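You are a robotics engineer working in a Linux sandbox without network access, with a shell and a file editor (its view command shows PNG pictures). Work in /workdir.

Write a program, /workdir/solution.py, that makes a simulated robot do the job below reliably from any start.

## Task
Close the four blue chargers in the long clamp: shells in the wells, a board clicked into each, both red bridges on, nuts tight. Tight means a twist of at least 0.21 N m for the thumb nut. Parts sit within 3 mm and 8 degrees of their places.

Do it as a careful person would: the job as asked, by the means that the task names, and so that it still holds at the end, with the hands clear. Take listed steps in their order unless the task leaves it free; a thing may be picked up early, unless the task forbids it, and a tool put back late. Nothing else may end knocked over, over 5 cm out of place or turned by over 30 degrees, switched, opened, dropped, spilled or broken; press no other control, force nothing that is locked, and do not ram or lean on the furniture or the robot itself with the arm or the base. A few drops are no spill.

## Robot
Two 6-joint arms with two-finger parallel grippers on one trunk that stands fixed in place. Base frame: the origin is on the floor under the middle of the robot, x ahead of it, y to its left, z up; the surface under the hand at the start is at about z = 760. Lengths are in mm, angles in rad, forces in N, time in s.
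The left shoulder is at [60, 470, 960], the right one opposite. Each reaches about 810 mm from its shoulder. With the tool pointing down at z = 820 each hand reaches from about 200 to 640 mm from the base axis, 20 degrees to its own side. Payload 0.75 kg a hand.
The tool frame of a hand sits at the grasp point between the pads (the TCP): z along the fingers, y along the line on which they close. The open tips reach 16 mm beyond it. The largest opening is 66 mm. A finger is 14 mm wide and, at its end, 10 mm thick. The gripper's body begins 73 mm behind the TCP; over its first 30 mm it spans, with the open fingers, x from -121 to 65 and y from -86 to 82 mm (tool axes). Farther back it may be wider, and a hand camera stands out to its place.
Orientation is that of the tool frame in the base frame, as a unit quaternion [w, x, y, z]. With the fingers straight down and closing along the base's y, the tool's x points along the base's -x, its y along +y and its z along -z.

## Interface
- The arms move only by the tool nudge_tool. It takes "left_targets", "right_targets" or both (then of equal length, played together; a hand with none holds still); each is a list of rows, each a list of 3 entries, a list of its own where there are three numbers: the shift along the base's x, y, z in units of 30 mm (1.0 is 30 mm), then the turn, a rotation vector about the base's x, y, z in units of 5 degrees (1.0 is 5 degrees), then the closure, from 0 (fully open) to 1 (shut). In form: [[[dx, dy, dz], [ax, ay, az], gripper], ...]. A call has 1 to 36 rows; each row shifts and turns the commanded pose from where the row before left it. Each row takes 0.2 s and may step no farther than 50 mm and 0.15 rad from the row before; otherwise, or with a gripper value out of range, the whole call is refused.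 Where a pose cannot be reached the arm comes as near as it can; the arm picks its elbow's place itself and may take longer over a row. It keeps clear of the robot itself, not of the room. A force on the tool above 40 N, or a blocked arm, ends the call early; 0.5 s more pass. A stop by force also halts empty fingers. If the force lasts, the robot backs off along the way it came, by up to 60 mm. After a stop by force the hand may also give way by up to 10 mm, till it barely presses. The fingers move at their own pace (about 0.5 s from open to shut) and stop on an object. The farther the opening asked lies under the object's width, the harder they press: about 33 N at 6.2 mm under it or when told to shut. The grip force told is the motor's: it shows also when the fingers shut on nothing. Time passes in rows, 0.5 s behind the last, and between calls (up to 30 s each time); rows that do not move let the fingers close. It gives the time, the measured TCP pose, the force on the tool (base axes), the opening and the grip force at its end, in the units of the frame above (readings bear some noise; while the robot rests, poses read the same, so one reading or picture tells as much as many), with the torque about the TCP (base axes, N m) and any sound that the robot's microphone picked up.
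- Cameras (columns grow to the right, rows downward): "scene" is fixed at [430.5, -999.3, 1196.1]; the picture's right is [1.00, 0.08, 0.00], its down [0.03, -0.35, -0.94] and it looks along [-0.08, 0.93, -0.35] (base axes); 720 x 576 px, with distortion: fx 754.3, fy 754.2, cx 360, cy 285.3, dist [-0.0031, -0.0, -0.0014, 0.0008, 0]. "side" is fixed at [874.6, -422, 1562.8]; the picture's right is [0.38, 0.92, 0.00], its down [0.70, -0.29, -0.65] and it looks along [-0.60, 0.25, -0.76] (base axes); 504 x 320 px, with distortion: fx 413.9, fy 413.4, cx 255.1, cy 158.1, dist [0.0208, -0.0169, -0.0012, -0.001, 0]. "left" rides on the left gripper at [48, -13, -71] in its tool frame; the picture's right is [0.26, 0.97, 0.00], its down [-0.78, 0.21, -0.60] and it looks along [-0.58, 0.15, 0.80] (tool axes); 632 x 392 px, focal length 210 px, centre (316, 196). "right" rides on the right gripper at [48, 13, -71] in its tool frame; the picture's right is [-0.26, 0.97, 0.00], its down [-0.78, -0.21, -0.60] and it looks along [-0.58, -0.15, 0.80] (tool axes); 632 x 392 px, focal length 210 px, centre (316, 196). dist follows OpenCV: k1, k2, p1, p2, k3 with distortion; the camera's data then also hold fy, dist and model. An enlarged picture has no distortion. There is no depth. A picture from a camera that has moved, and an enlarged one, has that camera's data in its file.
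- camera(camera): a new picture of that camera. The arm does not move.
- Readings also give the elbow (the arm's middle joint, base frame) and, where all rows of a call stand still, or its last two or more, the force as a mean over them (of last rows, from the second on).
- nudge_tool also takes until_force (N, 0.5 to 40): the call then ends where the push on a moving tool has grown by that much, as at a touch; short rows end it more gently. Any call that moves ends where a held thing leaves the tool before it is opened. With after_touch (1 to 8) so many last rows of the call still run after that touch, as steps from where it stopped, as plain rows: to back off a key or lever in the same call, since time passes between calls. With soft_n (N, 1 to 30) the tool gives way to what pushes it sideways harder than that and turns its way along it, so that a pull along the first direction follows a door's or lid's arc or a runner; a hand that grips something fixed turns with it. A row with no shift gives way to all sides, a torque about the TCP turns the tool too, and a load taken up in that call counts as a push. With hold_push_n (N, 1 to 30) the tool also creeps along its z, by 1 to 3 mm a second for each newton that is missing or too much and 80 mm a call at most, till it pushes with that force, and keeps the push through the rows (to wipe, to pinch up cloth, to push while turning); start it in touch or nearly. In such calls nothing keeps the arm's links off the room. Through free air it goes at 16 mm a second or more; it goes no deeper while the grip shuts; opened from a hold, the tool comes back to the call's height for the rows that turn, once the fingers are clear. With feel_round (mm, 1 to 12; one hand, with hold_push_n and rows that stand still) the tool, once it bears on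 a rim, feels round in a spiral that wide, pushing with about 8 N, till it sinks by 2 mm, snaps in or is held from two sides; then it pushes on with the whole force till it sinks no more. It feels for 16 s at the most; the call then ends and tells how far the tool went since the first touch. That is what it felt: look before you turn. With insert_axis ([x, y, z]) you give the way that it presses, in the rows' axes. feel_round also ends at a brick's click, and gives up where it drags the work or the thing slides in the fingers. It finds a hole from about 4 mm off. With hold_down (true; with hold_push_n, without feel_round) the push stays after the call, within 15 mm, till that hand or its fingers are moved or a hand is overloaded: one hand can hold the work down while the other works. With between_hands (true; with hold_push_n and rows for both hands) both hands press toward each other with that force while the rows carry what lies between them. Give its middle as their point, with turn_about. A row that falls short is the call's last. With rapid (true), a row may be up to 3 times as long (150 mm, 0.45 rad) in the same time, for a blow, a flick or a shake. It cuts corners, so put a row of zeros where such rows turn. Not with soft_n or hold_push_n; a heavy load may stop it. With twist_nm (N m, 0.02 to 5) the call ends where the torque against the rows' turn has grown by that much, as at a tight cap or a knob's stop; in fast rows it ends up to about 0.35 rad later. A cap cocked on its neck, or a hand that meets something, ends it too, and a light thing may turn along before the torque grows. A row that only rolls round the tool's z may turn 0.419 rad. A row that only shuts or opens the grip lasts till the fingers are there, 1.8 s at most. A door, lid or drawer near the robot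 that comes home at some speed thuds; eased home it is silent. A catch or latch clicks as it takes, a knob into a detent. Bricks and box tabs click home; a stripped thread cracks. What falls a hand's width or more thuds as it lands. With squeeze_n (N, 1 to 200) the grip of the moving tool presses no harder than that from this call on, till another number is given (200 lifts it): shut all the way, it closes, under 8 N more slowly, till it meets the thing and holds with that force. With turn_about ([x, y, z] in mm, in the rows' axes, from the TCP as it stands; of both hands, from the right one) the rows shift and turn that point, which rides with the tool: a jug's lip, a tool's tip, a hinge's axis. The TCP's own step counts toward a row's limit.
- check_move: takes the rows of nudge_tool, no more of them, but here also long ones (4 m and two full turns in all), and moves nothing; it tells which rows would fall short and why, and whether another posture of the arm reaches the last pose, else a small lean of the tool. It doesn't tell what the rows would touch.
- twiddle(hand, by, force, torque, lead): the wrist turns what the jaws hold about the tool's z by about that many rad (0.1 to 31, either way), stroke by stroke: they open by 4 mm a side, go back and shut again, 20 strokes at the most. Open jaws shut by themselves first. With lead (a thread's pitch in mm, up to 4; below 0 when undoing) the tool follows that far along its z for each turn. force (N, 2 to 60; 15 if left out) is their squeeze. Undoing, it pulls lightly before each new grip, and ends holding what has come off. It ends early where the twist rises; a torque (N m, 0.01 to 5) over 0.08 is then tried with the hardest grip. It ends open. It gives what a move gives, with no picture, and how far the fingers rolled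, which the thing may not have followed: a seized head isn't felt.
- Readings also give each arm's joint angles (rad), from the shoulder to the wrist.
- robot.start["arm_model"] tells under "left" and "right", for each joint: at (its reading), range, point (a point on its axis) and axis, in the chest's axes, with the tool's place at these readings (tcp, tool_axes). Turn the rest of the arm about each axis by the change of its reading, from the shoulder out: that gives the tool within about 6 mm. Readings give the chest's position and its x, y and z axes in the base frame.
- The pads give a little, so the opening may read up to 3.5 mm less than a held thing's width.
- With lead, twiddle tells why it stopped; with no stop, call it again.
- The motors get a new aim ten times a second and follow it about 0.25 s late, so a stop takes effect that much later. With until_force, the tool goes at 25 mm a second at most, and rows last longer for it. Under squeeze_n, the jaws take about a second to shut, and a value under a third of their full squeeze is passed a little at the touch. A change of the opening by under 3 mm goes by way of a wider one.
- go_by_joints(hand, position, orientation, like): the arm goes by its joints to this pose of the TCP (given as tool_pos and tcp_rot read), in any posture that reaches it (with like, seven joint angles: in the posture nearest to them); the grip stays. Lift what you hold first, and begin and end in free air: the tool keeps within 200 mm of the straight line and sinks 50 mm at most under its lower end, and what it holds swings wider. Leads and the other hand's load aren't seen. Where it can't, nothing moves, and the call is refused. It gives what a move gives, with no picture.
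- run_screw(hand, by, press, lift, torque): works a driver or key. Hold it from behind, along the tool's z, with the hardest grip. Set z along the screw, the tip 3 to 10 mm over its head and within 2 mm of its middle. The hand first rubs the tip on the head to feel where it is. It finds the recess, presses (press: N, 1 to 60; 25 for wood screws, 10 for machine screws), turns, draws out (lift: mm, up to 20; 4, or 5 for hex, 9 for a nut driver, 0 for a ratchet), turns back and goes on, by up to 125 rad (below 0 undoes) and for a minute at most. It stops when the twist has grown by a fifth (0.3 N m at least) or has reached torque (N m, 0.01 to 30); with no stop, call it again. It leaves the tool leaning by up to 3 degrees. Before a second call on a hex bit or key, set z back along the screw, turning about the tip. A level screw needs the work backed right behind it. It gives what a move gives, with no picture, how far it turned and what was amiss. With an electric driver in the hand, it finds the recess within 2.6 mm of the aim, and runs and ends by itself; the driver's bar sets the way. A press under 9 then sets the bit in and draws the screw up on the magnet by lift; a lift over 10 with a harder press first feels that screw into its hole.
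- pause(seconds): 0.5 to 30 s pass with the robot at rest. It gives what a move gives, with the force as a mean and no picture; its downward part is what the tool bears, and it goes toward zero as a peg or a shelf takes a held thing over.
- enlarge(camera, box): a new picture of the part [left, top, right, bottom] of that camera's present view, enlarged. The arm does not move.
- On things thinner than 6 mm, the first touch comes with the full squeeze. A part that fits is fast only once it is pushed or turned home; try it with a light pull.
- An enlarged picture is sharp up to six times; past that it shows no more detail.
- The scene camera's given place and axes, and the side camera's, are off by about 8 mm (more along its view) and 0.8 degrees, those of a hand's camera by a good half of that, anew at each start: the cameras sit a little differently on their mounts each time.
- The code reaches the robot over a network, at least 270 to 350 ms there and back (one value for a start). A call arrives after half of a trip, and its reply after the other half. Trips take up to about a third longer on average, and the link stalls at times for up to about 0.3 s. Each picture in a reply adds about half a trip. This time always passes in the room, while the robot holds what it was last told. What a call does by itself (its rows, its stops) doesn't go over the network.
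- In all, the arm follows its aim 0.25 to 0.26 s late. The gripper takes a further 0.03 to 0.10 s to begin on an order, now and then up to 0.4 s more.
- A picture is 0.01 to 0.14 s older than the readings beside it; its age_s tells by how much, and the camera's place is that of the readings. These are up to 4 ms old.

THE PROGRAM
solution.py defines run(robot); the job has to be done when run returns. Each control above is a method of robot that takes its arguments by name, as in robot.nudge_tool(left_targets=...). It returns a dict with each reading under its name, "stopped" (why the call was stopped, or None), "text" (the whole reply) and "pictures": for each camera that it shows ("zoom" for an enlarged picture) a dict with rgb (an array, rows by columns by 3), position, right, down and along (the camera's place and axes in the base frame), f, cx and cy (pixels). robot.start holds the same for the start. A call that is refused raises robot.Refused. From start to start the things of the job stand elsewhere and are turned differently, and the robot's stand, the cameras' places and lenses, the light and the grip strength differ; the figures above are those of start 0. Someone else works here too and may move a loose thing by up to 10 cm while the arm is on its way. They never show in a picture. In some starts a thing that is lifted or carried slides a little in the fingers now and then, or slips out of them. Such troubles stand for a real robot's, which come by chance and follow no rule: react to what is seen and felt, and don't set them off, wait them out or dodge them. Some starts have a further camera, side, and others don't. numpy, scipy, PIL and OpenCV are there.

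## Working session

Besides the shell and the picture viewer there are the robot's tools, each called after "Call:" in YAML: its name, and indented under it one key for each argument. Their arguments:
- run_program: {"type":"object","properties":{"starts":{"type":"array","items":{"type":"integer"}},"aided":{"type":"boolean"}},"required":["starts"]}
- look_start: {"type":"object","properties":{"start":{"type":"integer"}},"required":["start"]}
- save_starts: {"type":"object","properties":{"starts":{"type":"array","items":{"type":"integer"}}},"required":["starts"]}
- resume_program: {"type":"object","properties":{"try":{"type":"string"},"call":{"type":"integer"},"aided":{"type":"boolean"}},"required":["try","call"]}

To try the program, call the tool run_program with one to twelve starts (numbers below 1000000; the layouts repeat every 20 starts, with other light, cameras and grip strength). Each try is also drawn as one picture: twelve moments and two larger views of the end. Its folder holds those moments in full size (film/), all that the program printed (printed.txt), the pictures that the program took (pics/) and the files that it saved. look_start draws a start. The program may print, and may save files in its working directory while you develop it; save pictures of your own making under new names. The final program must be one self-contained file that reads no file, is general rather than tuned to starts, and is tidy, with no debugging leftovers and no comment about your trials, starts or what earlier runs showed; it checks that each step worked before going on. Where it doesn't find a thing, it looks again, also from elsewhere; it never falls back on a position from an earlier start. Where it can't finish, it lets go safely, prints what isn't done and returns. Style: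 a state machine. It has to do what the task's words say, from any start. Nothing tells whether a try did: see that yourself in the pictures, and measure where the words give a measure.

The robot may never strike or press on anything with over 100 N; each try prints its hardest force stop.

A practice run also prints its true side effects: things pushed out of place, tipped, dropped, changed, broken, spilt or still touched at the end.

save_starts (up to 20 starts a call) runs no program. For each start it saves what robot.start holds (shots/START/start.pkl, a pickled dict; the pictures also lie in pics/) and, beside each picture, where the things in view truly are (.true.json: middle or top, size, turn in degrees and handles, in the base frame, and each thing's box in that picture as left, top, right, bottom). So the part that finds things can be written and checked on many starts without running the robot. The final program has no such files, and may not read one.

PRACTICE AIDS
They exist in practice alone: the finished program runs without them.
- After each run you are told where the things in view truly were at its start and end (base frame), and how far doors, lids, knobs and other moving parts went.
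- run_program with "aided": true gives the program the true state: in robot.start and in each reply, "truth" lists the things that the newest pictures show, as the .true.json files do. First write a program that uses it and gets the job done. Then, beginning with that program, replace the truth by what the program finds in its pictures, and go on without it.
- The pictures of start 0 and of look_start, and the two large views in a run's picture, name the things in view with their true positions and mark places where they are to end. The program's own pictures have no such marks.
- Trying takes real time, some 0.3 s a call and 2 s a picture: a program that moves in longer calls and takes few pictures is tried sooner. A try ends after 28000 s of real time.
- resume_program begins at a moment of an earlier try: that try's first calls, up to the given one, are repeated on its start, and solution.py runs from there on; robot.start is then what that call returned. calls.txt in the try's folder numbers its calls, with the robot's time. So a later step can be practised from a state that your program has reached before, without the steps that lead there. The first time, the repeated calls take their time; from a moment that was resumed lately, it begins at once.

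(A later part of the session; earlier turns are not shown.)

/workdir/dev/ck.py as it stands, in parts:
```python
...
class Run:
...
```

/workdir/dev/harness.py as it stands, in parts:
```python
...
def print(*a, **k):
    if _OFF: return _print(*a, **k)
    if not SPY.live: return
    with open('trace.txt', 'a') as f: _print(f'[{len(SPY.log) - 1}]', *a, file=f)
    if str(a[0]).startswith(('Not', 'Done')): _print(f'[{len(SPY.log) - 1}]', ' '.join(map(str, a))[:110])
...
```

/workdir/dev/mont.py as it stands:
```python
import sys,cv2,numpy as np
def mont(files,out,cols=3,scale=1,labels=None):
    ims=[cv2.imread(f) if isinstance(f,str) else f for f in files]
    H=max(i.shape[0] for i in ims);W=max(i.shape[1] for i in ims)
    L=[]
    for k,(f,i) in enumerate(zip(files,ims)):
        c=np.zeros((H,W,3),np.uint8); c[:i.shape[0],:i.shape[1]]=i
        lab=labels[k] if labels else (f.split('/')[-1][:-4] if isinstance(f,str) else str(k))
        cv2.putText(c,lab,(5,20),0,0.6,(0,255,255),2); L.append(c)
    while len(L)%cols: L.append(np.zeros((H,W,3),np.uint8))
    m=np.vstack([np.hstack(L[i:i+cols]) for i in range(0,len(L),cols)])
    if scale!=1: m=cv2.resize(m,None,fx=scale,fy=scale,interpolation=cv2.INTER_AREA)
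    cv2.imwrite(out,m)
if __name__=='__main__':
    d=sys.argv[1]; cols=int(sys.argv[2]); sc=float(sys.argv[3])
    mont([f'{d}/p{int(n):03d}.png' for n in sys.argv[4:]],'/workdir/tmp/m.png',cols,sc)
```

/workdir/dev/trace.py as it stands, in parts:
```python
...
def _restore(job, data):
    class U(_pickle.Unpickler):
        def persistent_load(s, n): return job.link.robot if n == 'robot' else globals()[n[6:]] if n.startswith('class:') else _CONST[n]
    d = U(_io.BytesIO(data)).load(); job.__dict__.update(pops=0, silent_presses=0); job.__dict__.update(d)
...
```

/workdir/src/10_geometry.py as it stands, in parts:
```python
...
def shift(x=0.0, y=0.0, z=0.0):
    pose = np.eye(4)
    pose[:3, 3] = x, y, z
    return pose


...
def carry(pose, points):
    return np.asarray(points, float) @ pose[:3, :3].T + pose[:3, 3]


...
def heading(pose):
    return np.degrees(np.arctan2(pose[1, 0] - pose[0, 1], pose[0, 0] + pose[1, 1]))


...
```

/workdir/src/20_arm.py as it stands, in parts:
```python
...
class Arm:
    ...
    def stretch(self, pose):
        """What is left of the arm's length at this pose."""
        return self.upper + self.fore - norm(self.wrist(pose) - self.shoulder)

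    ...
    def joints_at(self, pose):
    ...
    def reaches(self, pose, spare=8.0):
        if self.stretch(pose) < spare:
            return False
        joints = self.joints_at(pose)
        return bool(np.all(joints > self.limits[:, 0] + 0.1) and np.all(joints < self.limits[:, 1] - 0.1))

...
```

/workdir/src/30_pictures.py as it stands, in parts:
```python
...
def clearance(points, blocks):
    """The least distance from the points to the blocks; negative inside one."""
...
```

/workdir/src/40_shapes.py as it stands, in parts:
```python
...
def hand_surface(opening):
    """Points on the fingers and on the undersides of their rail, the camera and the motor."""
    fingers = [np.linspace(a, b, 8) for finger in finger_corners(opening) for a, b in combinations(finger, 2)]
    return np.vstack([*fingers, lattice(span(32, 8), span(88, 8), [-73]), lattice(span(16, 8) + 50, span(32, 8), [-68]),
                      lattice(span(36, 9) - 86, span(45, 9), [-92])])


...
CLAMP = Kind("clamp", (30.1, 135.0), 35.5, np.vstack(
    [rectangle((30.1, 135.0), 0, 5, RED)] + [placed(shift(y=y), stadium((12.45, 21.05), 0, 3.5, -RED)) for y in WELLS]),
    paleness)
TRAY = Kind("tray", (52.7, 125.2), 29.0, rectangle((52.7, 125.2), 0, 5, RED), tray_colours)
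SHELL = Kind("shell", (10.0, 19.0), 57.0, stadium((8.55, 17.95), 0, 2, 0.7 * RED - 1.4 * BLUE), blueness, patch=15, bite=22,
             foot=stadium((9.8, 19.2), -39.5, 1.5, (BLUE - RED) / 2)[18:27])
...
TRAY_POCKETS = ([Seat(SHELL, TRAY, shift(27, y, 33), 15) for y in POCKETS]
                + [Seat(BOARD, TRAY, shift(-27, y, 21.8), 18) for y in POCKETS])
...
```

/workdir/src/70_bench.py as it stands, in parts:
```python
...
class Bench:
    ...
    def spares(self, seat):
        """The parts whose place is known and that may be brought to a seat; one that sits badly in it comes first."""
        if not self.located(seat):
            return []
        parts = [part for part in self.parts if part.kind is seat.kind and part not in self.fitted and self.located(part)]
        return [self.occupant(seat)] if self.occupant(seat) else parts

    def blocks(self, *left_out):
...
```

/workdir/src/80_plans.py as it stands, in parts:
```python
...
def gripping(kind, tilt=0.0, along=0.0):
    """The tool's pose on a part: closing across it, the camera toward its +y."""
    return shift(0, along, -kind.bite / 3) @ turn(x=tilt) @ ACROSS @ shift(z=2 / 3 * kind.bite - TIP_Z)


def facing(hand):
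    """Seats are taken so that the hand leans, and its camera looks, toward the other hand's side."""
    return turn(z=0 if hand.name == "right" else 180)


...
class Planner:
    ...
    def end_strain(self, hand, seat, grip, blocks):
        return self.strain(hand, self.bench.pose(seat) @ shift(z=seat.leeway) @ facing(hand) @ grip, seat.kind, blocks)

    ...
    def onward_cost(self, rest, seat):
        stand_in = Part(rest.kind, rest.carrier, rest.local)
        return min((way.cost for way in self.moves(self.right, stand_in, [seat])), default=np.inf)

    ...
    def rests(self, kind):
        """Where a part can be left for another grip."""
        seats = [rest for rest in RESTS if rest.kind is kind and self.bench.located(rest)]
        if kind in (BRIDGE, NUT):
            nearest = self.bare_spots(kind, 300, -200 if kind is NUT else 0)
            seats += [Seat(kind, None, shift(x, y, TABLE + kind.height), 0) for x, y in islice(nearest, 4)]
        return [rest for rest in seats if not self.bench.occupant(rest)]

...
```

```bash
cd /workdir; grep '==' runs/039_start1006/trace.txt | cut -c1-150;  grep '==' runs/031_start166/trace.txt | head -8| cut -c1-150; cat > dev/e28.py <<'E'
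from ck import *
for nm,n in (('046_start1146',9),('039_start1006',9)):
    r=Run(nm)
    for k in sorted(k for k in r.points if k[1]=='choose'):
        job=r.job(k[0]); sys.modules['ck']._restore(job,r.points[k]); job.link.latest=r.job(k[0]).link.latest
        if len(job.open_seats)<=n: break
    b,pl=job.bench,job.planner; seat=job.open_seats[0]
    print(nm,k,seat.local[:3,3],b.atlas.pose(CLAMP)[:3,3],b.atlas.pose(TRAY)[:3,3],heading(b.atlas.pose(TRAY)),'offsets',np.degrees(job.right.offsets),np.degrees(job.left.offsets))
    for part in b.spares(seat):
        pose=b.pose(part); blocks=b.blocks(part); print(' part',pose[:3,3])
        for hand in (job.right,job.left):
            for tilt in range(0,61,4):
                tool=pose@facing(hand)@gripping(SHELL,tilt); lifted=shift(z=35)@tool
                room=clearance(carry(tool,hand_surface(SHELL.opening)),blocks)
                s=f'  {hand.name} {tilt} stretch {hand.stretch(tool):.0f} {hand.stretch(lifted):.0f} reaches {hand.reaches(tool)} room {room:.1f} j {hand.joints_at(tool)} | ends'
                for rest in [seat]+pl.rests(SHELL): s+=f' {pl.end_strain(hand,rest,gripping(SHELL,tilt),blocks):.0f}'
                print(s)
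        print([(x.carrier.name,x.local[1,3],pl.onward_cost(x,seat)) for x in pl.rests(SHELL)])
print(job.right.limits)
E
cd dev; python3 e28.py
```

```text
[14] == 0 shell right cost 5 tilt 0 along 0 from (525 -119 822) to clamp (0 101 26)
[29] == 0 shell right cost 4 tilt 0 along 0 from (524 -119 822) to clamp (0 101 26)
[71] == 1 shell right cost 21 tilt 16 along -0 from (530 -59 822) to clamp (0 29 26)
[105] == 2 shell right cost 37 tilt 36 along -1 from (536 0 822) to clamp (0 -29 26)
[162] == 3 shell left cost 60 tilt 40 along -1 from (533 67 822) to tray (27 30 33)
[201] == 3 shell right cost 36 tilt 36 along -1 from (530 3 822) to clamp (0 -101 26)
[243] == 4 board right cost 0 tilt 0 along 0 from (466 -110 811) to clamp (0 101 29)
[298] == 5 board right cost 4 tilt 4 along -0 from (471 -51 811) to clamp (0 29 29)
[358] == 6 board right cost 20 tilt 20 along -2 from (477 8 811) to clamp (0 -29 29)
[409] == 7 board left cost 36 tilt 20 along -2 from (482 68 811) to tray (-27 30 22)
[446] == 7 board right cost 20 tilt 20 along -2 from (476 7 811) to clamp (0 -101 29)
[504] == 8 bridge right cost 0 tilt 0 along 0 from (379 -6 774) to clamp (0 65 43)
[513] == 8 bridge right cost 0 tilt 0 along 0 from (377 -32 775) to clamp (0 65 43)
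[556] == 9 bridge right cost 48 tilt 40 along -20 from (387 155 774) to clamp (0 -65 43)
[565] == 9 bridge right cost 36 tilt 36 along -5 from (397 127 775) to clamp (0 -65 43)
[602] == 10 nut right cost 0 tilt 0 along 0 from (374 -302 776) to clamp (0 65 59)
[611] == 10 nut right cost 0 tilt 0 along 0 from (396 -268 776) to clamp (0 65 59)
[620] == 10 nut right cost 0 tilt 0 along 0 from (435 -295 776) to clamp (0 65 59)
[970] == 11 nut right cost 0 tilt 0 along 0 from (407 -379 776) to clamp (0 -65 59)
[10] == 0 shell right cost 1 tilt 0 along 0 from (519 -119 822) to clamp (0 101 26)
[46] == 1 shell right cost 21 tilt 16 along -0 from (527 -57 822) to clamp (0 29 26)
[87] == 2 shell right cost 37 tilt 36 along -1 from (532 3 822) to clamp (0 -29 26)
[144] == 3 shell left cost 62 tilt 40 along -1 from (534 65 822) to tray (27 30 33)
[181] == 3 shell right cost 36 tilt 36 along -1 from (530 2 822) to clamp (0 -101 26)
[237] == 4 board right cost 0 tilt 0 along 0 from (466 -111 811) to clamp (0 101 29)
[294] == 5 board right cost 4 tilt 4 along -0 from (472 -51 811) to clamp (0 29 29)
[309] == 5 board right cost 5 tilt 4 along -0 from (474 -51 811) to clamp (0 29 29)
046_start1146 (125, 'choose') [   0. -101.   26.] [ 515.99 -337.83  795.5 ] [505.38 -24.32 789.  ] -4.391358312161752 offsets [ 0.54  0.43 -0.48 -3.12 -0.79  2.11] [-0.13 -0.02  0.22 -2.77  2.42 -1.69]
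 part [539.19  63.35 822.  ]
  right 0 stretch -113 -117 reaches False room 11.5 j [ 0.84  1.3   0.2  -0.    1.65  2.49] | ends 0 7 inf inf
  right 4 stretch -102 -106 reaches False room 12.1 j [0.83 1.3  0.2  0.04 1.59 2.48] | ends 0 0 inf inf
  right 8 stretch -91 -95 reaches False room 12.4 j [0.81 1.3  0.2  0.09 1.54 2.46] | ends 0 0 inf inf
  right 12 stretch -80 -84 reaches False room 12.5 j [0.8  1.3  0.2  0.13 1.48 2.45] | ends 0 0 inf inf
  right 16 stretch -70 -73 reaches False room 12.6 j [0.79 1.3  0.2  0.18 1.43 2.43] | ends 0 0 8 inf
  right 20 stretch -59 -63 reaches False room 12.8 j [0.78 1.31 0.2  0.23 1.37 2.41] | ends 0 0 1 inf
  right 24 stretch -49 -52 reaches False room 13.1 j [0.76 1.31 0.2  0.28 1.32 2.38] | ends 0 0 0 inf
  right 28 stretch -40 -42 reaches False room 13.4 j [0.75 1.32 0.2  0.34 1.27 2.35] | ends 0 20 0 inf
  right 32 stretch -31 -33 reaches False room 13.8 j [0.74 1.33 0.2  0.4  1.21 2.32] | ends 0 25 0 inf
  right 36 stretch -22 -24 reaches False room 11.6 j [0.72 1.35 0.2  0.46 1.16 2.28] | ends 0 28 0 4
  right 40 stretch -14 -15 reaches False room 8.4 j [0.71 1.36 0.2  0.53 1.11 2.24] | ends 0 27 0 0
  right 44 stretch -6 -7 reaches False room 1.8 j [0.7  1.37 0.2  0.6  1.06 2.18] | ends 0 31 2 11
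  right 48 stretch 0 -0 reaches False room -2.0 j [0.69 1.36 0.26 0.69 0.99 2.11] | ends 0 inf inf 20
  right 52 stretch 6 6 reaches False room -12.5 j [0.68 1.27 0.48 0.85 0.87 1.93] | ends 0 inf inf inf
  right 56 stretch 11 12 reaches False room -13.2 j [0.67 1.24 0.58 0.99 0.82 1.79] | ends 0 inf 26 inf
  right 60 stretch 16 17 reaches False room -11.3 j [0.66 1.22 0.65 1.13 0.79 1.65] | ends 0 inf 24 inf
  left 0 stretch -25 -29 reaches False room 11.5 j [ 0.7   1.28  0.2  -0.    1.66  2.2 ] | ends inf inf inf inf
  left 4 stretch -17 -21 reaches False room 12.1 j [0.69 1.28 0.2  0.06 1.62 2.18] | ends inf inf inf inf
  left 8 stretch -9 -13 reaches False room 12.4 j [0.67 1.29 0.2  0.12 1.58 2.17] | ends inf inf inf inf
  left 12 stretch -1 -5 reaches False room 12.5 j [0.65 1.29 0.2  0.18 1.54 2.15] | ends inf inf inf inf
  left 16 stretch 6 3 reaches False room 12.6 j [0.63 1.15 0.49 0.24 1.36 2.09] | ends inf inf inf inf
  left 20 stretch 14 10 reaches True room 12.8 j [0.61 1.09 0.62 0.31 1.26 2.03] | ends inf inf inf inf
  left 24 stretch 20 17 reaches True room 13.1 j [0.59 1.05 0.72 0.39 1.19 1.97] | ends inf inf inf inf
  left 28 stretch 27 24 reaches True room 13.4 j [0.57 1.02 0.8  0.48 1.12 1.9 ] | ends inf inf inf inf
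  left 32 stretch 33 30 reaches True room 13.8 j [0.55 1.   0.86 0.57 1.08 1.82] | ends inf inf inf inf
  left 36 stretch 38 36 reaches True room 14.3 j [0.53 0.99 0.91 0.66 1.04 1.74] | ends inf inf inf inf
  left 40 stretch 43 42 reaches True room 14.8 j [0.52 0.98 0.96 0.76 1.01 1.66] | ends inf inf inf inf
  left 44 stretch 48 47 reaches True room 15.4 j [0.5  0.98 1.   0.86 0.99 1.57] | ends inf inf inf 2
  left 48 stretch 52 51 reaches True room 15.8 j [0.48 0.98 1.03 0.96 0.99 1.48] | ends inf inf inf 0
  left 52 stretch 55 55 reaches True room 15.5 j [0.47 0.99 1.05 1.06 0.99 1.39] | ends inf inf inf 0
  left 56 stretch 57 58 reaches True room 15.2 j [0.45 1.   1.07 1.15 1.   1.31] | ends inf inf inf 0
  left 60 stretch 59 61 reaches True room 14.3 j [0.44 1.01 1.09 1.24 1.02 1.23] | ends inf inf inf 0
[('tray', np.float64(-90.0), np.float64(4.0439135831216175)), ('tray', np.float64(-30.0), np.float64(20.35048158229395)), ('tray', np.float64(30.0), np.float64(39.56958316326338))]
039_start1006 (143, 'choose') [   0. -101.   26.] [ 514.57 -340.22  795.5 ] [506.07 -27.22 789.  ] -5.630894164332805 offsets [ 0.21  0.15 -0.07 -3.36 -0.87  2.49] [0. 0. 0. 0. 0. 0.]
 part [541.77  59.69 822.  ]
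  right 0 stretch -112 -116 reaches False room 11.5 j [ 0.83  1.3   0.2  -0.    1.65  2.5 ] | ends 0 4 inf inf
  right 4 stretch -101 -105 reaches False room 12.1 j [0.82 1.3  0.2  0.04 1.59 2.49] | ends 0 0 inf inf
  right 8 stretch -90 -93 reaches False room 12.4 j [0.81 1.3  0.2  0.09 1.54 2.48] | ends 0 0 inf inf
  right 12 stretch -79 -82 reaches False room 12.5 j [0.8  1.3  0.2  0.13 1.48 2.46] | ends 0 0 inf inf
  right 16 stretch -68 -72 reaches False room 12.6 j [0.78 1.3  0.2  0.18 1.43 2.45] | ends 0 0 6 inf
  right 20 stretch -58 -61 reaches False room 12.8 j [0.77 1.31 0.2  0.23 1.37 2.42] | ends 0 0 0 inf
  right 24 stretch -47 -50 reaches False room 13.1 j [0.76 1.31 0.2  0.28 1.32 2.4 ] | ends 0 0 0 inf
  right 28 stretch -38 -40 reaches False room 13.4 j [0.75 1.32 0.2  0.33 1.26 2.37] | ends 0 25 0 inf
  right 32 stretch -28 -31 reaches False room 13.8 j [0.73 1.33 0.2  0.39 1.21 2.34] | ends 0 31 0 8
  right 36 stretch -19 -21 reaches False room 11.6 j [0.72 1.35 0.2  0.46 1.15 2.3 ] | ends 0 32 0 1
  right 40 stretch -11 -13 reaches False room 8.4 j [0.71 1.36 0.2  0.52 1.1  2.25] | ends 0 32 0 0
  right 44 stretch -4 -5 reaches False room 1.8 j [0.7  1.37 0.2  0.6  1.05 2.2 ] | ends 0 30 2 11
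  right 48 stretch 3 3 reaches False room -2.0 j [0.68 1.29 0.4  0.72 0.93 2.06] | ends 0 inf inf 20
  right 52 stretch 9 9 reaches False room -12.5 j [0.67 1.24 0.55 0.86 0.84 1.92] | ends 0 inf inf inf
  right 56 stretch 14 15 reaches False room -13.2 j [0.66 1.21 0.63 1.   0.79 1.78] | ends 0 inf 31 inf
  right 60 stretch 19 20 reaches False room -11.3 j [0.65 1.2  0.7  1.15 0.77 1.64] | ends 0 inf 24 inf
  left 0 stretch -29 -33 reaches False room 11.5 j [ 0.71  1.29  0.2  -0.    1.66  2.18] | ends inf inf inf inf
  left 4 stretch -21 -25 reaches False room 12.1 j [0.69 1.29 0.2  0.06 1.62 2.16] | ends inf inf inf inf
  left 8 stretch -14 -18 reaches False room 12.4 j [0.67 1.29 0.2  0.12 1.58 2.15] | ends inf inf inf inf
  left 12 stretch -6 -10 reaches False room 12.5 j [0.65 1.29 0.2  0.18 1.54 2.13] | ends inf inf inf inf
  left 16 stretch 1 -3 reaches False room 12.6 j [0.63 1.23 0.32 0.24 1.45 2.09] | ends inf inf inf inf
  left 20 stretch 8 5 reaches False room 12.8 j [0.61 1.14 0.52 0.31 1.31 2.03] | ends inf inf inf inf
  left 24 stretch 15 11 reaches True room 13.1 j [0.59 1.09 0.64 0.39 1.23 1.97] | ends inf inf inf inf
  left 28 stretch 21 18 reaches True room 13.4 j [0.57 1.06 0.72 0.47 1.16 1.9 ] | ends inf inf inf inf
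  left 32 stretch 27 24 reaches True room 13.8 j [0.55 1.03 0.79 0.56 1.11 1.83] | ends inf inf inf inf
  left 36 stretch 32 30 reaches True room 14.3 j [0.54 1.02 0.85 0.65 1.07 1.75] | ends inf inf inf inf
  left 40 stretch 37 35 reaches True room 14.8 j [0.52 1.01 0.9  0.75 1.05 1.66] | ends inf inf inf inf
  left 44 stretch 41 40 reaches True room 15.4 j [0.5  1.01 0.94 0.84 1.03 1.58] | ends inf inf inf inf
  left 48 stretch 45 44 reaches True room 15.8 j [0.49 1.01 0.97 0.94 1.02 1.49] | ends inf inf inf inf
  left 52 stretch 48 48 reaches True room 15.5 j [0.47 1.02 1.   1.04 1.02 1.41] | ends inf inf inf inf
  left 56 stretch 50 51 reaches True room 15.2 j [0.46 1.03 1.02 1.13 1.03 1.33] | ends inf inf inf inf
  left 60 stretch 52 54 reaches True room 14.3 j [0.44 1.04 1.03 1.22 1.05 1.26] | ends inf inf inf inf
[('tray', np.float64(-90.0), np.float64(3.8272676121950098)), ('tray', np.float64(-30.0), np.float64(21.361157593258394)), ('tray', np.float64(30.0), np.float64(37.03126344132588))]
[[-3.05  3.05]
 [-1.82  1.22]
 [ 0.03  3.11]
 [-3.05  3.05]
 [-1.83  2.2 ]
 [-3.05  3.05]]
```

```bash
cd /workdir; cat > dev/e29.py <<'E'
from ck import *
for nm in ('046_start1146','039_start1006','031_start166'):
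  r=Run(nm)
  for k in sorted(k for k in r.points if k[1] in('choose','search','approach','insert')):
    job=r.job(k[0]); sys.modules['ck']._restore(job,r.points[k]); job.link.latest=r.job(k[0]).link.latest
    if len(job.open_seats)!=9: continue
    b,pl=job.bench,job.planner; hand=job.left; rest=TRAY_POCKETS[2]
    s=f'{nm} {k} pocket {b.pose(rest)[:2,3]} off {np.degrees(hand.offsets)}'
    for tilt in range(36,65,4):
        tool=b.pose(rest)@shift(z=rest.leeway)@facing(hand)@gripping(SHELL,tilt); s+=f' {hand.stretch(tool):.0f}/{hand.stretch(shift(z=35)@tool):.0f}'
    print(s)
print(hand.upper,hand.fore,hand.hand,hand.shoulder)
E
cd dev; python3 e29.py; awk '/== 3 shell left/,/== 4 board/' ../runs/039_start1006/trace.txt | cut -c1-230
```

```text
046_start1146 (125, 'choose') pocket [534.6    3.53] off [-0.13 -0.02  0.22 -2.77  2.42 -1.69] 9/7 15/14 21/19 25/25 29/29 33/33 35/37 37/39
046_start1146 (125, 'search') pocket [534.6    3.53] off [-0.13 -0.02  0.22 -2.77  2.42 -1.69] 9/7 15/14 21/19 25/25 29/29 33/33 35/37 37/39
046_start1146 (144, 'choose') pocket [542.7  45.2] off [-2.7  -0.36  0.37  0.04  0.32 -4.78] 31/28 36/34 41/40 46/45 50/50 53/54 56/57 57/60
046_start1146 (144, 'search') pocket [542.7  45.2] off [-2.7  -0.36  0.37  0.04  0.32 -4.78] 31/28 36/34 41/40 46/45 50/50 53/54 56/57 57/60
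046_start1146 (163, 'choose') pocket [548.    44.74] off [-3.38 -0.31  0.44 -0.08 -0.44 -5.07] 26/24 32/30 37/36 41/41 45/45 49/49 51/53 53/55
046_start1146 (163, 'search') pocket [548.    44.74] off [-3.38 -0.31  0.44 -0.08 -0.44 -5.07] 26/24 32/30 37/36 41/41 45/45 49/49 51/53 53/55
039_start1006 (143, 'choose') pocket [535.88  -0.02] off [0. 0. 0. 0. 0. 0.] 4/2 10/8 15/14 19/19 23/23 27/27 29/31 31/33
039_start1006 (143, 'search') pocket [535.88  -0.02] off [0. 0. 0. 0. 0. 0.] 4/2 10/8 15/14 19/19 23/23 27/27 29/31 31/33
039_start1006 (162, 'approach') pocket [528.32   6.96] off [ 0.56  0.13 -0.05  0.28 -1.11 -3.63] 16/13 22/20 27/26 32/31 36/36 39/40 41/43 43/45
039_start1006 (162, 'choose') pocket [528.32   6.96] off [ 0.56  0.13 -0.05  0.28 -1.11 -3.63] 16/13 22/20 27/26 32/31 36/36 39/40 41/43 43/45
039_start1006 (180, 'insert') pocket [528.5    5.48] off [ 0.67  0.35 -0.23  0.07 -1.89 -4.11] 15/13 21/19 26/25 31/30 35/35 38/39 41/43 43/45
039_start1006 (201, 'approach') pocket [528.82   5.1 ] off [ 0.71  0.31 -0.21  0.01 -1.98 -4.14] 15/12 21/19 26/25 31/30 35/35 38/39 41/42 42/45
039_start1006 (201, 'choose') pocket [528.82   5.1 ] off [ 0.71  0.31 -0.21  0.01 -1.98 -4.14] 15/12 21/19 26/25 31/30 35/35 38/39 41/42 42/45
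039_start1006 (218, 'insert') pocket [529.99   4.99] off [ 0.67  0.3  -0.19  0.02 -1.96 -4.17] 13/11 19/18 25/23 29/29 33/33 37/37 39/41 41/43
031_start166 (125, 'choose') pocket [532.6    2.48] off [0. 0. 0. 0. 0. 0.] 8/6 14/12 19/18 24/23 28/28 31/32 34/35 35/38
031_start166 (125, 'search') pocket [532.6    2.48] off [0. 0. 0. 0. 0. 0.] 8/6 14/12 19/18 24/23 28/28 31/32 34/35 35/38
031_start166 (144, 'approach') pocket [529.09   5.55] off [ 0.67  0.12 -0.01  0.24 -1.39 -3.86] 13/11 19/18 25/23 29/29 33/33 36/37 39/40 41/43
031_start166 (144, 'choose') pocket [529.09   5.55] off [ 0.67  0.12 -0.01  0.24 -1.39 -3.86] 13/11 19/18 25/23 29/29 33/33 36/37 39/40 41/43
031_start166 (161, 'insert') pocket [530.07   3.96] off [ 0.75  0.37 -0.3   0.14 -2.13 -4.37] 12/9 17/16 23/21 27/27 31/31 34/35 37/38 39/41
031_start166 (181, 'approach') pocket [530.38   3.67] off [ 0.77  0.38 -0.35  0.11 -2.19 -4.42] 11/9 17/15 22/21 27/26 31/31 34/35 36/38 38/40
031_start166 (181, 'choose') pocket [530.38   3.67] off [ 0.77  0.38 -0.35  0.11 -2.19 -4.42] 11/9 17/15 22/21 27/26 31/31 34/35 36/38 38/40
031_start166 (198, 'insert') pocket [531.19   3.2 ] off [ 0.75  0.38 -0.36  0.11 -2.17 -4.44] 10/8 16/14 21/20 25/25 29/29 32/33 35/36 37/39
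031_start166 (218, 'insert') pocket [531.17   3.19] off [ 0.75  0.38 -0.36  0.11 -2.17 -4.44] 10/8 16/14 21/20 25/25 29/29 32/33 35/36 37/39
305.8218762613296 299.9346762213399 199.7156478596507 [ 60.  470.  959.8]
[162] == 3 shell left cost 60 tilt 40 along -1 from (533 67 822) to tray (27 30 33)
[164]    confirm p32 shell True s1.00/46 moved (0.0 0.0 -0.1 0.0 -0.0 -0.0) at (27.0 90.0 32.9) 
[172]    lower n8 met=False [0.3 1.0 z21.8 F3] [-1.5 1.1 z12.7 F2] [-0.8 -0.6 z10.6 F2] [0.5 -0.8 z7.6 F2] [-0.4 -0.7 z5.0 F2] [-0.1 -0.6 z1.6 F2] [-0.5 -0.1 z-0.7 F3]
[180]    zoom (-0.1 -0.3 0.3 1.8 -0.4 0.3)
[180]    load p34 True s0.89/46 slid (-0.1 -0.7 0.8 0.2 -0.4 0.2) w19.9 
[195]    lower n15 met=True [0.5 -0.5 z22.7 F3] [-0.3 -0.0 z18.9 F2] [0.5 0.1 z17.0 F3] [0.2 1.3 z12.5 F2] [0.1 1.5 z10.9 F3] [0.3 0.3 z10.7 F6] [0.9 -1.1 z10.8 F12]
[201]    confirm p35 shell True s1.00/46 moved (-0.0 -1.1 -0.1 0.1 0.1 -0.0) at (27.9 28.4 32.9) 
[201] == 3 shell right cost 36 tilt 36 along -1 from (530 3 822) to clamp (0 -101 26)
[204]    confirm p36 shell True s0.97/46 moved (-0.1 -0.2 -0.5 0.0 -0.1 0.0) at (27.8 28.2 32.4) 
[210]    lower n6 met=False [-1.5 -0.5 z23.5 F2] [-0.3 -0.2 z17.0 F4] [-0.2 -0.0 z10.9 F3] [-0.9 -0.6 z8.2 F2] [0.2 -0.0 z4.3 F2] [-0.8 -1.2 z-0.8 F2]
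[218]    zoom (0.1 -0.0 1.1 0.3 0.5 -0.1)
[218]    load p38 True s0.98/46 slid (0.2 0.1 1.5 -0.1 0.5 -0.1) w19.4 
[237]    lower n19 met=True [-0.3 0.4 z23.5 F0] [0.3 -0.6 z21.6 F2] [0.8 -0.8 z19.9 F2] [0.4 -0.6 z15.4 F2] [-0.9 -0.0 z12.0 F2] [-0.8 0.4 z10.1 F4] [-0.3 0.6 z10.1 F8]
[243]    confirm p39 shell True s1.00/46 moved (-0.1 1.0 -1.9 0.0 -0.5 0.2) at (-0.2 -99.7 24.1) 
[243] == 4 board right cost 0 tilt 0 along 0 from (466 -110 811) to clamp (0 101 29)
```

```bash
cd /workdir; awk '/== 0 shell/,/== 10 nut/' runs/046_start1156/trace.txt | grep -v lower | cut -c1-200; awk '/== 10 nut/,0' runs/046_start1156/trace.txt | grep -v "confirm\|straddle\|reclick\|popped" | cut -c1-260 | head -70
```

```text
[29] == 0 shell right cost 0 tilt 0 along 0 from (427 -72 822) to clamp (0 101 26)
[32]    confirm p18 shell True s0.94/36 moved (0.1 -0.4 -0.5 0.3 -0.0 0.7) at (27.1 -90.4 32.5) 
[49]    load p19 True s0.93/55 slid (0.3 -0.5 -0.0 -0.3 0.1 -0.1) w19.4 
[72]    confirm p20 shell True s1.00/46 moved (-0.2 -0.0 -2.4 0.3 -0.6 0.0) at (0.4 101.0 23.6) 
[72] == 1 shell right cost 5 tilt 4 along -0 from (433 -14 822) to clamp (0 29 26)
[74]    confirm p21 shell True s1.00/46 moved (-0.2 -0.4 -0.8 0.3 -0.1 -0.1) at (26.8 -30.4 32.2) 
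[83] Trouble: the fingers sank too far down the shell.
[86] == 1 shell right cost 4 tilt 4 along -0 from (433 -14 821) to clamp (0 29 26)
[88]    confirm p22 shell True s1.00/46 moved (0.5 1.2 -0.7 0.2 -0.1 0.3) at (27.3 -29.1 31.5) 
[103]    zoom (-0.0 0.5 0.8 -0.6 0.1 -0.0)
[103]    load p24 True s0.94/55 slid (0.3 0.1 1.7 -1.2 0.1 -0.0) w19.3 
[123]    confirm p25 shell True s1.00/46 moved (0.2 0.0 -2.5 0.2 -0.6 -0.0) at (0.4 29.1 23.5) 
[123] == 2 shell right cost 22 tilt 20 along -0 from (434 46 822) to clamp (0 -29 26)
[125]    confirm p26 shell True s1.00/46 moved (-0.6 -0.3 -0.8 0.2 -0.1 -0.2) at (26.4 29.7 32.2) 
[142]    zoom (0.1 0.7 1.7 -0.8 -0.1 0.2)
[142]    load p28 True s0.97/46 slid (0.3 0.0 1.7 -0.7 -0.1 0.2) w19.6 
[162]    confirm p29 shell True s1.00/46 moved (0.3 0.4 -2.7 0.2 -0.5 0.1) at (0.4 -28.1 23.3) 
[162] == 3 shell left cost 28 tilt 12 along -0 from (436 107 822) to tray (27 -30 33)
[165]    confirm p30 shell True s1.00/46 moved (0.0 0.0 -0.3 -0.1 -0.0 -0.3) at (27.0 90.0 32.7) 
[182]    zoom (-0.1 0.4 0.4 -1.3 -0.6 -0.1)
[182]    load p32 True s0.81/55 slid (0.0 1.1 0.8 -1.0 -0.7 -0.2) w19.0 
[202]    confirm p33 shell True s1.00/46 moved (0.5 1.0 -0.9 0.1 -0.2 0.2) at (27.4 -30.7 32.1) 
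[202] == 3 shell right cost 5 tilt 4 along -0 from (435 -15 821) to clamp (0 -101 26)
[205]    confirm p34 shell True s1.00/46 moved (-0.4 -0.9 -0.5 0.1 -0.1 0.2) at (27.0 -31.6 31.6) 
[220]    zoom (0.1 0.6 0.9 -0.7 0.6 0.2)
[220]    load p36 True s0.95/55 slid (0.4 0.5 1.1 -0.6 0.7 0.3) w19.1 
[240]    confirm p37 shell True s1.00/46 moved (0.5 -0.2 -2.3 0.1 -0.4 -0.1) at (0.4 -100.7 23.7) 
[240] == 4 board right cost 0 tilt 0 along 0 from (378 -73 811) to clamp (0 101 29)
[242]    confirm p38 board True s1.00/64 moved (0.1 -0.3 -0.1 0.0 0.1 0.4) at (-26.9 -90.3 21.7) 
[262]    load p39 True s0.85/75 slid (0.2 0.0 0.7 -0.6 0.1 0.1) w15.6 
[297]    confirm p40 board True s0.94/64 moved (-0.4 -0.1 -0.6 0.1 0.3 -0.2) at (0.8 101.8 28.4) 
[297] == 5 board right cost 0 tilt 0 along 0 from (380 -13 811) to clamp (0 29 29)
[299]    confirm p41 board True s0.98/64 moved (-0.2 -0.6 -0.2 0.0 0.1 0.1) at (-27.2 -30.6 21.6) 
[313]    load p42 True s0.85/78 slid (0.3 -0.1 0.3 0.2 0.1 0.2) w15.7 
[345]    confirm p43 board True s0.91/64 moved (0.2 0.2 -0.4 -0.2 0.3 1.7) at (0.6 29.0 28.6) 
[345] == 6 board right cost 12 tilt 8 along -1 from (382 45 811) to clamp (0 -29 29)
[347]    confirm p44 board True s0.99/64 moved (-0.1 -0.4 -0.1 0.0 0.0 0.7) at (-27.1 29.6 21.7) 
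[356] Trouble: the fingers sank too far down the board.
[359] == 6 board right cost 11 tilt 8 along -1 from (382 44 811) to clamp (0 -29 29)
[361]    confirm p45 board True s1.00/64 moved (-0.2 -0.1 -0.1 0.0 0.1 -0.1) at (-27.3 29.5 21.5) 
[376]    load p46 True s0.93/71 slid (0.5 0.2 -4.4 0.3 0.1 0.0) w15.7 
[410]    confirm p47 board True s0.95/64 moved (-0.6 -0.3 -0.4 -0.2 0.4 -0.5) at (0.6 -28.3 28.6) 
[410] == 7 board left cost 18 tilt 0 along 0 from (384 104 811) to tray (-27 -30 22)
[413]    confirm p48 board True s0.99/64 moved (0.2 -0.6 0.0 0.1 0.1 0.1) at (-26.8 89.4 21.8) 
[431]    load p49 True s0.79/76 slid (-0.1 -0.1 0.7 -0.0 -0.2 -0.2) w15.7 
[452]    confirm p50 board True s0.95/64 moved (-0.1 0.7 0.1 0.3 0.6 -0.3) at (-26.5 -30.7 21.9) 
[452] == 7 board right cost 0 tilt 0 along 0 from (380 -17 811) to clamp (0 -101 29)
[455]    confirm p51 board True s0.82/64 moved (-0.2 0.0 -0.1 -0.1 0.0 0.5) at (-26.7 -30.6 21.8) 
[471]    load p52 True s0.96/69 slid (0.5 -0.2 -4.2 2.7 0.2 0.1) w15.6 
[506]    confirm p53 board True s0.90/64 moved (-0.2 -0.9 -0.6 -0.3 0.5 0.3) at (0.1 -101.1 28.4) 
[506] == 8 bridge right cost 0 tilt 0 along 0 from (288 -53 775) to clamp (0 65 43)
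[509]    confirm p54 bridge True s1.00/100 moved (-1.5 -1.3 -0.0 0.5 0.3 0.1) at (285.8 -52.8 774.5) 
[523]    load p55 True s0.95/92 slid (0.6 -0.4 -3.4 -0.2 -0.0 0.0) w21.4 
[547]    confirm p56 bridge True s1.00/96 moved (0.3 0.5 -1.4 -0.9 -1.0 0.1) at (-0.3 64.8 41.6) 
[547] == 9 bridge right cost 1 tilt 0 along 0 from (327 -157 775) to clamp (0 -65 43)
[550]    confirm p57 bridge True s1.00/100 moved (0.4 -2.1 0.4 0.3 0.2 -0.1) at (324.8 -158.3 775.0) 
[564]    load p58 True s0.94/92 slid (0.6 -0.6 -7.5 -0.4 -0.0 -0.0) w21.1 
[586]    confirm p59 bridge True s0.99/92 moved (-0.7 -0.2 -1.5 -1.1 -0.3 0.0) at (0.2 -65.2 41.5) 
[586] == 10 nut right cost 0 tilt 0 along 0 from (275 -229 776) to clamp (0 65 59)
[586] == 10 nut right cost 0 tilt 0 along 0 from (275 -229 776) to clamp (0 65 59)
[595]    lower n6 met=False [-0.8 -2.3 z18.1 F0] [0.2 -0.2 z14.1 F3] [-1.3 -0.6 z10.1 F2] [-0.4 -0.0 z6.4 F3] [0.5 0.1 z4.7 F3] [-0.0 -0.9 z0.8 F2]
[600]    load p61 True s0.71/51 slid (0.6 -1.4 -3.5 -0.2 0.0 0.0) w26.3 
[609]    lower n8 met=True [-1.9 -1.3 z24.0 F1] [-1.6 -1.2 z22.9 F-0] [-1.0 -0.8 z23.1 F1] [1.5 1.2 z21.9 F2] [-0.0 0.3 z20.8 F1] [-0.3 -0.1 z19.0 F1] [-1.2 -0.4 z16.2 F13]
[667]    rolls 7 5 | -1 | 2 | 1 | 2 | 10 | 3 | 8 | 7 3 9 8 10 5 9 9 3 3 3 4 3 4 7 9 4 | 0 11 12 twist 0.000 grip 10.1
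[688]    heard pop
[693]    rolls 7 6 16 16 17 20 20 19 17 21 22 21 18 21 21 23 23 23 9 -3 twist 0.000 grip 33.4
[702]    lower n7 met=True [-0.1 1.5 z24.4 F3] [0.7 0.1 z20.6 F4] [0.4 -0.0 z17.2 F3] [0.2 -0.2 z14.3 F2] [0.2 0.3 z11.4 F1] [-0.2 -0.0 z8.4 F3] [-0.6 -0.1 z6.3 F8 snap]
[714]    lower n9 met=True [-0.4 0.4 z17.8 F3] [-0.1 0.5 z15.1 F3] [0.8 0.6 z12.6 F3] [-0.9 -0.4 z8.2 F2] [-0.9 -0.7 z6.7 F7] [-0.5 -0.7 z6.5 F14] [0.0 -0.3 z6.6 F22]
[731]    lower n9 met=False [-1.3 -1.1 z15.8 F2] [0.4 -0.1 z14.4 F3] [0.4 0.1 z11.5 F3] [0.3 0.0 z8.7 F2] [-0.1 0.2 z5.8 F3] [0.6 0.5 z2.8 F3] [0.1 0.2 z0.1 F2]
[738]    rolls 8 | 3 10 13 twist 0.000 grip 10.6
[750]    heard pop
[755]    rolls 8 2 11 14 17 14 18 16 22 11 -6 twist 0.000 grip 33.4
[768]    lower n11 met=True [0.2 -0.5 z11.8 F2] [-0.2 -0.5 z8.6 F3] [-0.1 0.2 z6.5 F6] [-0.0 0.1 z6.6 F10] [0.2 0.2 z6.4 F14] [0.4 0.3 z6.5 F17] [0.6 0.0 z6.0 F24]
[780]    lower n8 met=True [0.7 0.7 z21.2 F4] [-0.3 0.6 z18.4 F3] [0.1 0.3 z15.2 F3] [-1.2 -0.4 z10.9 F2] [-0.9 0.1 z8.9 F2] [0.1 0.2 z6.5 F4] [0.7 0.1 z6.6 F15 snap]
[796]    lower n9 met=False [-0.4 -1.2 z16.4 F3] [-0.1 -0.5 z14.1 F3] [0.1 0.0 z10.9 F4] [0.7 0.1 z7.9 F3] [0.0 -0.0 z4.5 F3] [-0.3 -0.0 z2.1 F2] [-0.6 0.2 z-0.3 F2]
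[803]    rolls 9 | 4 9 15 twist 0.000 grip 10.3
[819]    heard pop
[824]    rolls 9 -2 12 14 17 16 17 15 18 19 16 18 21 18 -4 twist 0.000 grip 33.7
[838]    lower n12 met=True [0.1 0.9 z11.7 F2] [-0.1 0.8 z9.5 F3] [0.2 0.8 z6.4 F9] [0.5 1.0 z6.4 F13] [0.6 1.0 z6.4 F13] [0.5 1.0 z6.4 F17] [0.9 1.0 z6.4 F26]
[850]    lower n8 met=True [0.2 -0.4 z20.9 F4] [-1.1 -0.3 z16.8 F2] [-0.7 -0.3 z14.2 F3] [0.2 0.4 z12.1 F3] [0.1 0.3 z8.8 F3] [-0.0 0.7 z6.8 F6] [0.5 0.6 z6.7 F14 snap]
[867]    lower n9 met=False [0.2 -1.0 z16.1 F2] [0.4 -0.3 z13.5 F3] [0.1 -0.2 z10.8 F3] [-0.5 0.4 z7.2 F4] [-0.0 -0.5 z5.0 F3] [0.1 -0.2 z1.8 F3] [0.2 -0.1 z-0.1 F3]
[876]    rolls 10 | 3 9 7 12 12 twist 0.000 grip 10.2
[888]    heard pop
[893]    rolls 10 5 17 21 16 20 20 16 21 13 -6 twist 0.000 grip 33.4
[904]    lower n9 met=True [1.2 -0.3 z17.3 F3] [0.1 -0.3 z14.6 F3] [-0.6 -0.3 z10.9 F2] [-0.1 0.5 z9.2 F4] [0.0 0.6 z6.3 F6] [0.5 0.7 z6.2 F14] [0.6 0.7 z6.1 F20]
[916]    lower n8 met=True [1.0 -0.4 z21.6 F3] [-0.0 -0.6 z17.8 F2] [-0.2 0.9 z14.9 F3] [0.3 0.7 z12.3 F3] [1.0 0.6 z9.4 F3] [0.5 -0.2 z6.9 F5] [1.3 -0.4 z6.8 F15 snap]
[933]    lower n9 met=False [-0.1 -1.6 z15.8 F2] [0.2 0.5 z13.5 F2] [-0.2 0.3 z10.4 F4] [-0.1 -0.2 z7.4 F2] [0.1 0.3 z4.7 F3] [-0.5 0.5 z1.5 F3] [-0.0 -1.3 z-0.9 F2]
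[941]    rolls 11 | 6 6 8 15 twist 0.000 grip 10.3
[956]    heard pop
[961]    rolls 11 6 19 19 23 17 13 25 18 23 16 16 16 -6 twist 0.000 grip 33.2
[973]    lower n10 met=True [0.4 0.2 z14.5 F2] [0.3 0.5 z11.6 F3] [-0.8 -0.2 z8.4 F3] [0.1 0.1 z6.8 F6] [0.2 0.1 z6.7 F13] [0.4 0.2 z6.7 F16] [0.7 0.5 z6.6 F20]
[987]    lower n10 met=True [1.4 0.4 z15.3 F2] [0.7 0.4 z12.2 F2] [0.2 -0.5 z9.3 F3] [0.4 0.1 z6.7 F6] [0.7 0.0 z6.7 F14] [0.9 0.1 z6.7 F18] [1.1 0.3 z6.9 F23]
[1004]    lower n9 met=False [-0.4 -1.1 z17.6 F2] [0.3 -0.3 z14.9 F3] [-0.4 -0.2 z11.8 F3] [0.2 0.1 z8.1 F4] [0.0 -0.1 z6.0 F3] [0.1 -0.2 z2.0 F2] [-0.6 -0.3 z-0.0 F2]
[1011]    rolls 12 | 9 9 13 twist 0.000 grip 9.8
[1020]    rolls 12 2 | twist 0.000 grip 32.8
[1032]    lower n10 met=True [0.4 -0.2 z14.1 F3] [0.6 -0.1 z12.1 F3] [0.1 -0.2 z8.3 F3] [0.9 0.3 z6.6 F9] [1.0 0.3 z6.5 F12] [1.0 0.3 z6.5 F14] [1.1 0.2 z6.5 F20]
[1045]    lower n9 met=True [-0.4 0.1 z17.5 F2] [0.6 0.5 z14.8 F3] [0.2 0.7 z12.1 F4] [0.3 0.6 z8.8 F3] [0.6 0.4 z7.2 F9] [0.9 0.3 z7.0 F16] [1.1 0.3 z7.0 F21]
[1063]    lower n10 met=False [0.9 0.2 z15.8 F3] [0.5 0.4 z13.1 F2] [0.4 0.3 z10.8 F3] [-0.4 0.1 z8.4 F3] [0.5 0.4 z5.1 F2] [-0.4 -0.1 z1.4 F2] [-0.3 0.1 z-0.3 F2]
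[1072]    rolls 13 | 0 10 4 13 9 twist 0.000 grip 10.0
[1089]    heard pop
[1094]    rolls 13 1 13 15 13 18 17 16 13 22 20 20 19 18 18 -3 twist 0.000 grip 33.6
[1108]    lower n12 met=True [0.4 -0.2 z10.8 F3] [1.5 0.6 z8.8 F3] [1.9 0.5 z6.7 F7] [2.2 0.5 z6.6 F15] [2.4 0.6 z6.5 F18] [2.3 0.6 z6.6 F17] [2.3 0.6 z6.6 F22]
[1119]    lower n7 met=True [1.2 -0.9 z24.5 F2] [0.3 -0.9 z20.5 F2] [-0.7 0.9 z17.9 F3] [-0.2 1.0 z15.5 F4] [-0.0 0.3 z11.8 F4] [-0.7 -0.3 z8.5 F1] [0.1 0.2 z7.1 F7 snap]
[1136]    lower n10 met=False [0.7 0.5 z16.4 F3] [0.8 0.0 z13.8 F3] [0.5 0.0 z11.5 F3] [-0.0 -0.4 z7.8 F4] [-0.1 -0.5 z4.6 F2] [0.2 -0.5 z1.8 F2] [0.3 -0.0 z-0.2 F2]
[1142]    rolls 14 | 9 13 twist 0.000 grip 9.7
[1163]    heard pop
[1168]    rolls 14 6 12 9 16 12 15 19 16 18 14 15 16 12 18 15 23 18 17 -3 twist 0.000 grip 33.4
[1180]    lower n10 met=True [-0.3 0.6 z16.1 F2] [0.5 1.3 z14.2 F3] [0.3 1.0 z12.2 F3] [-0.9 -0.3 z7.3 F1] [0.7 -0.6 z6.9 F9] [0.9 -0.4 z6.8 F17] [1.1 -0.3 z6.8 F20]
[1191]    lower n7 met=True [0.8 -0.1 z25.1 F3] [0.1 0.7 z20.9 F3] [-0.1 1.1 z18.3 F2] [-0.9 0.5 z14.2 F2] [0.2 -0.7 z11.4 F3] [0.6 -0.7 z8.4 F3] [1.0 -0.6 z7.2 F10 snap]
[1208]    lower n10 met=False [-0.9 0.3 z14.7 F1] [0.9 1.1 z13.1 F3] [0.2 0.6 z10.5 F4] [-0.4 -0.3 z6.9 F3] [-0.0 -0.0 z4.4 F3] [0.5 0.3 z1.6 F3] [0.5 0.2 z0.4 F2]
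[1215]    rolls 15 | 9 11 16 twist 0.000 grip 10.5
[1236]    heard pop
[1241]    rolls 15 -0 11 12 11 12 17 12 18 15 14 18 13 19 16 18 20 18 14 -5 twist 0.000 grip 32.0
[1251]    lower n8 met=True [0.8 0.1 z20.8 F3] [1.0 -0.1 z17.7 F4] [-0.1 -0.1 z13.3 F2] [-0.3 -0.5 z11.6 F3] [-0.6 -1.4 z7.8 F3] [-0.8 -0.7 z7.0 F6] [-0.3 -0.5 z6.8 F19]
[1262]    lower n7 met=True [1.0 -0.8 z24.5 F3] [-0.4 0.1 z18.7 F2] [0.8 0.1 z17.5 F3] [0.2 -0.4 z13.7 F2] [-0.3 0.1 z11.4 F4] [0.2 -0.0 z8.9 F3] [0.2 0.3 z7.1 F12 snap]
[1278]    lower n9 met=False [-1.2 -1.4 z13.0 F3] [0.2 -0.4 z12.2 F3] [0.2 -0.3 z11.1 F3] [-0.5 -0.2 z7.6 F3] [-0.5 -0.0 z5.1 F2] [-0.0 0.0 z1.9 F3] [-1.0 0.6 z-0.7 F3]
[1285]    rolls 16 | 5 14 12 twist 0.000 grip 10.1
[1303]    heard pop
[1308]    rolls 16 -2 13 12 17 21 16 17 19 18 18 21 21 21 21 18 -5 twist 0.000 grip 33.3
[1319]    lower n9 met=True [0.0 0.8 z17.8 F3] [-0.0 -0.5 z14.3 F3] [0.1 -0.4 z11.1 F3] [-0.5 -0.9 z8.0 F4] [-0.2 -1.6 z6.9 F7] [0.2 -1.4 z6.9 F16] [0.3 -1.5 z6.8 F19]
[1330]    lower n7 met=True [0.5 -0.4 z24.5 F4] [0.9 -0.0 z21.0 F3] [-0.3 -0.3 z17.2 F2] [-0.1 -0.1 z14.2 F2] [0.1 0.9 z12.1 F3] [-0.5 0.0 z8.7 F3] [0.1 0.4 z7.0 F7 snap]
[1346]    lower n9 met=False [-0.3 -0.8 z16.4 F3] [0.6 0.4 z14.1 F3] [0.0 -0.0 z11.9 F3] [-0.4 -0.2 z8.2 F3] [-0.4 0.1 z4.5 F4] [-0.1 0.4 z2.2 F2] [-0.7 -0.2 z-0.7 F2]
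[1352]    rolls 17 | 7 13 twist 0.000 grip 10.3
[1377]    heard pop
[1382]    rolls 17 3 16 14 14 16 14 12 17 16 19 18 13 8 15 15 17 22 18 20 23 22 15 -1 twist 0.000 grip 33.3
[1393]    lower n9 met=True [-0.9 -1.2 z16.0 F1] [0.8 -1.2 z14.0 F2] [0.9 0.5 z12.1 F3] [0.1 0.0 z8.7 F4] [0.3 0.5 z6.3 F10] [0.6 0.5 z6.3 F14] [0.7 0.5 z6.2 F19]
[1405]    lower n8 met=True [-1.2 -0.1 z20.2 F1] [0.4 0.1 z18.3 F2] [0.4 0.1 z14.9 F3] [-0.4 -0.4 z11.9 F2] [-0.1 0.1 z9.1 F3] [0.2 -0.2 z7.0 F6] [0.5 -0.2 z7.0 F15 snap]
[1422]    lower n9 met=False [-0.6 -0.4 z14.6 F2] [0.1 0.4 z14.1 F3] [0.1 0.6 z11.3 F3] [-0.4 0.1 z8.8 F2] [0.0 0.1 z5.6 F2] [0.6 -0.4 z2.3 F3] [0.2 -0.2 z-0.0 F2]
[1429]    rolls 18 | 5 12 10 twist 0.000 grip 10.0
```

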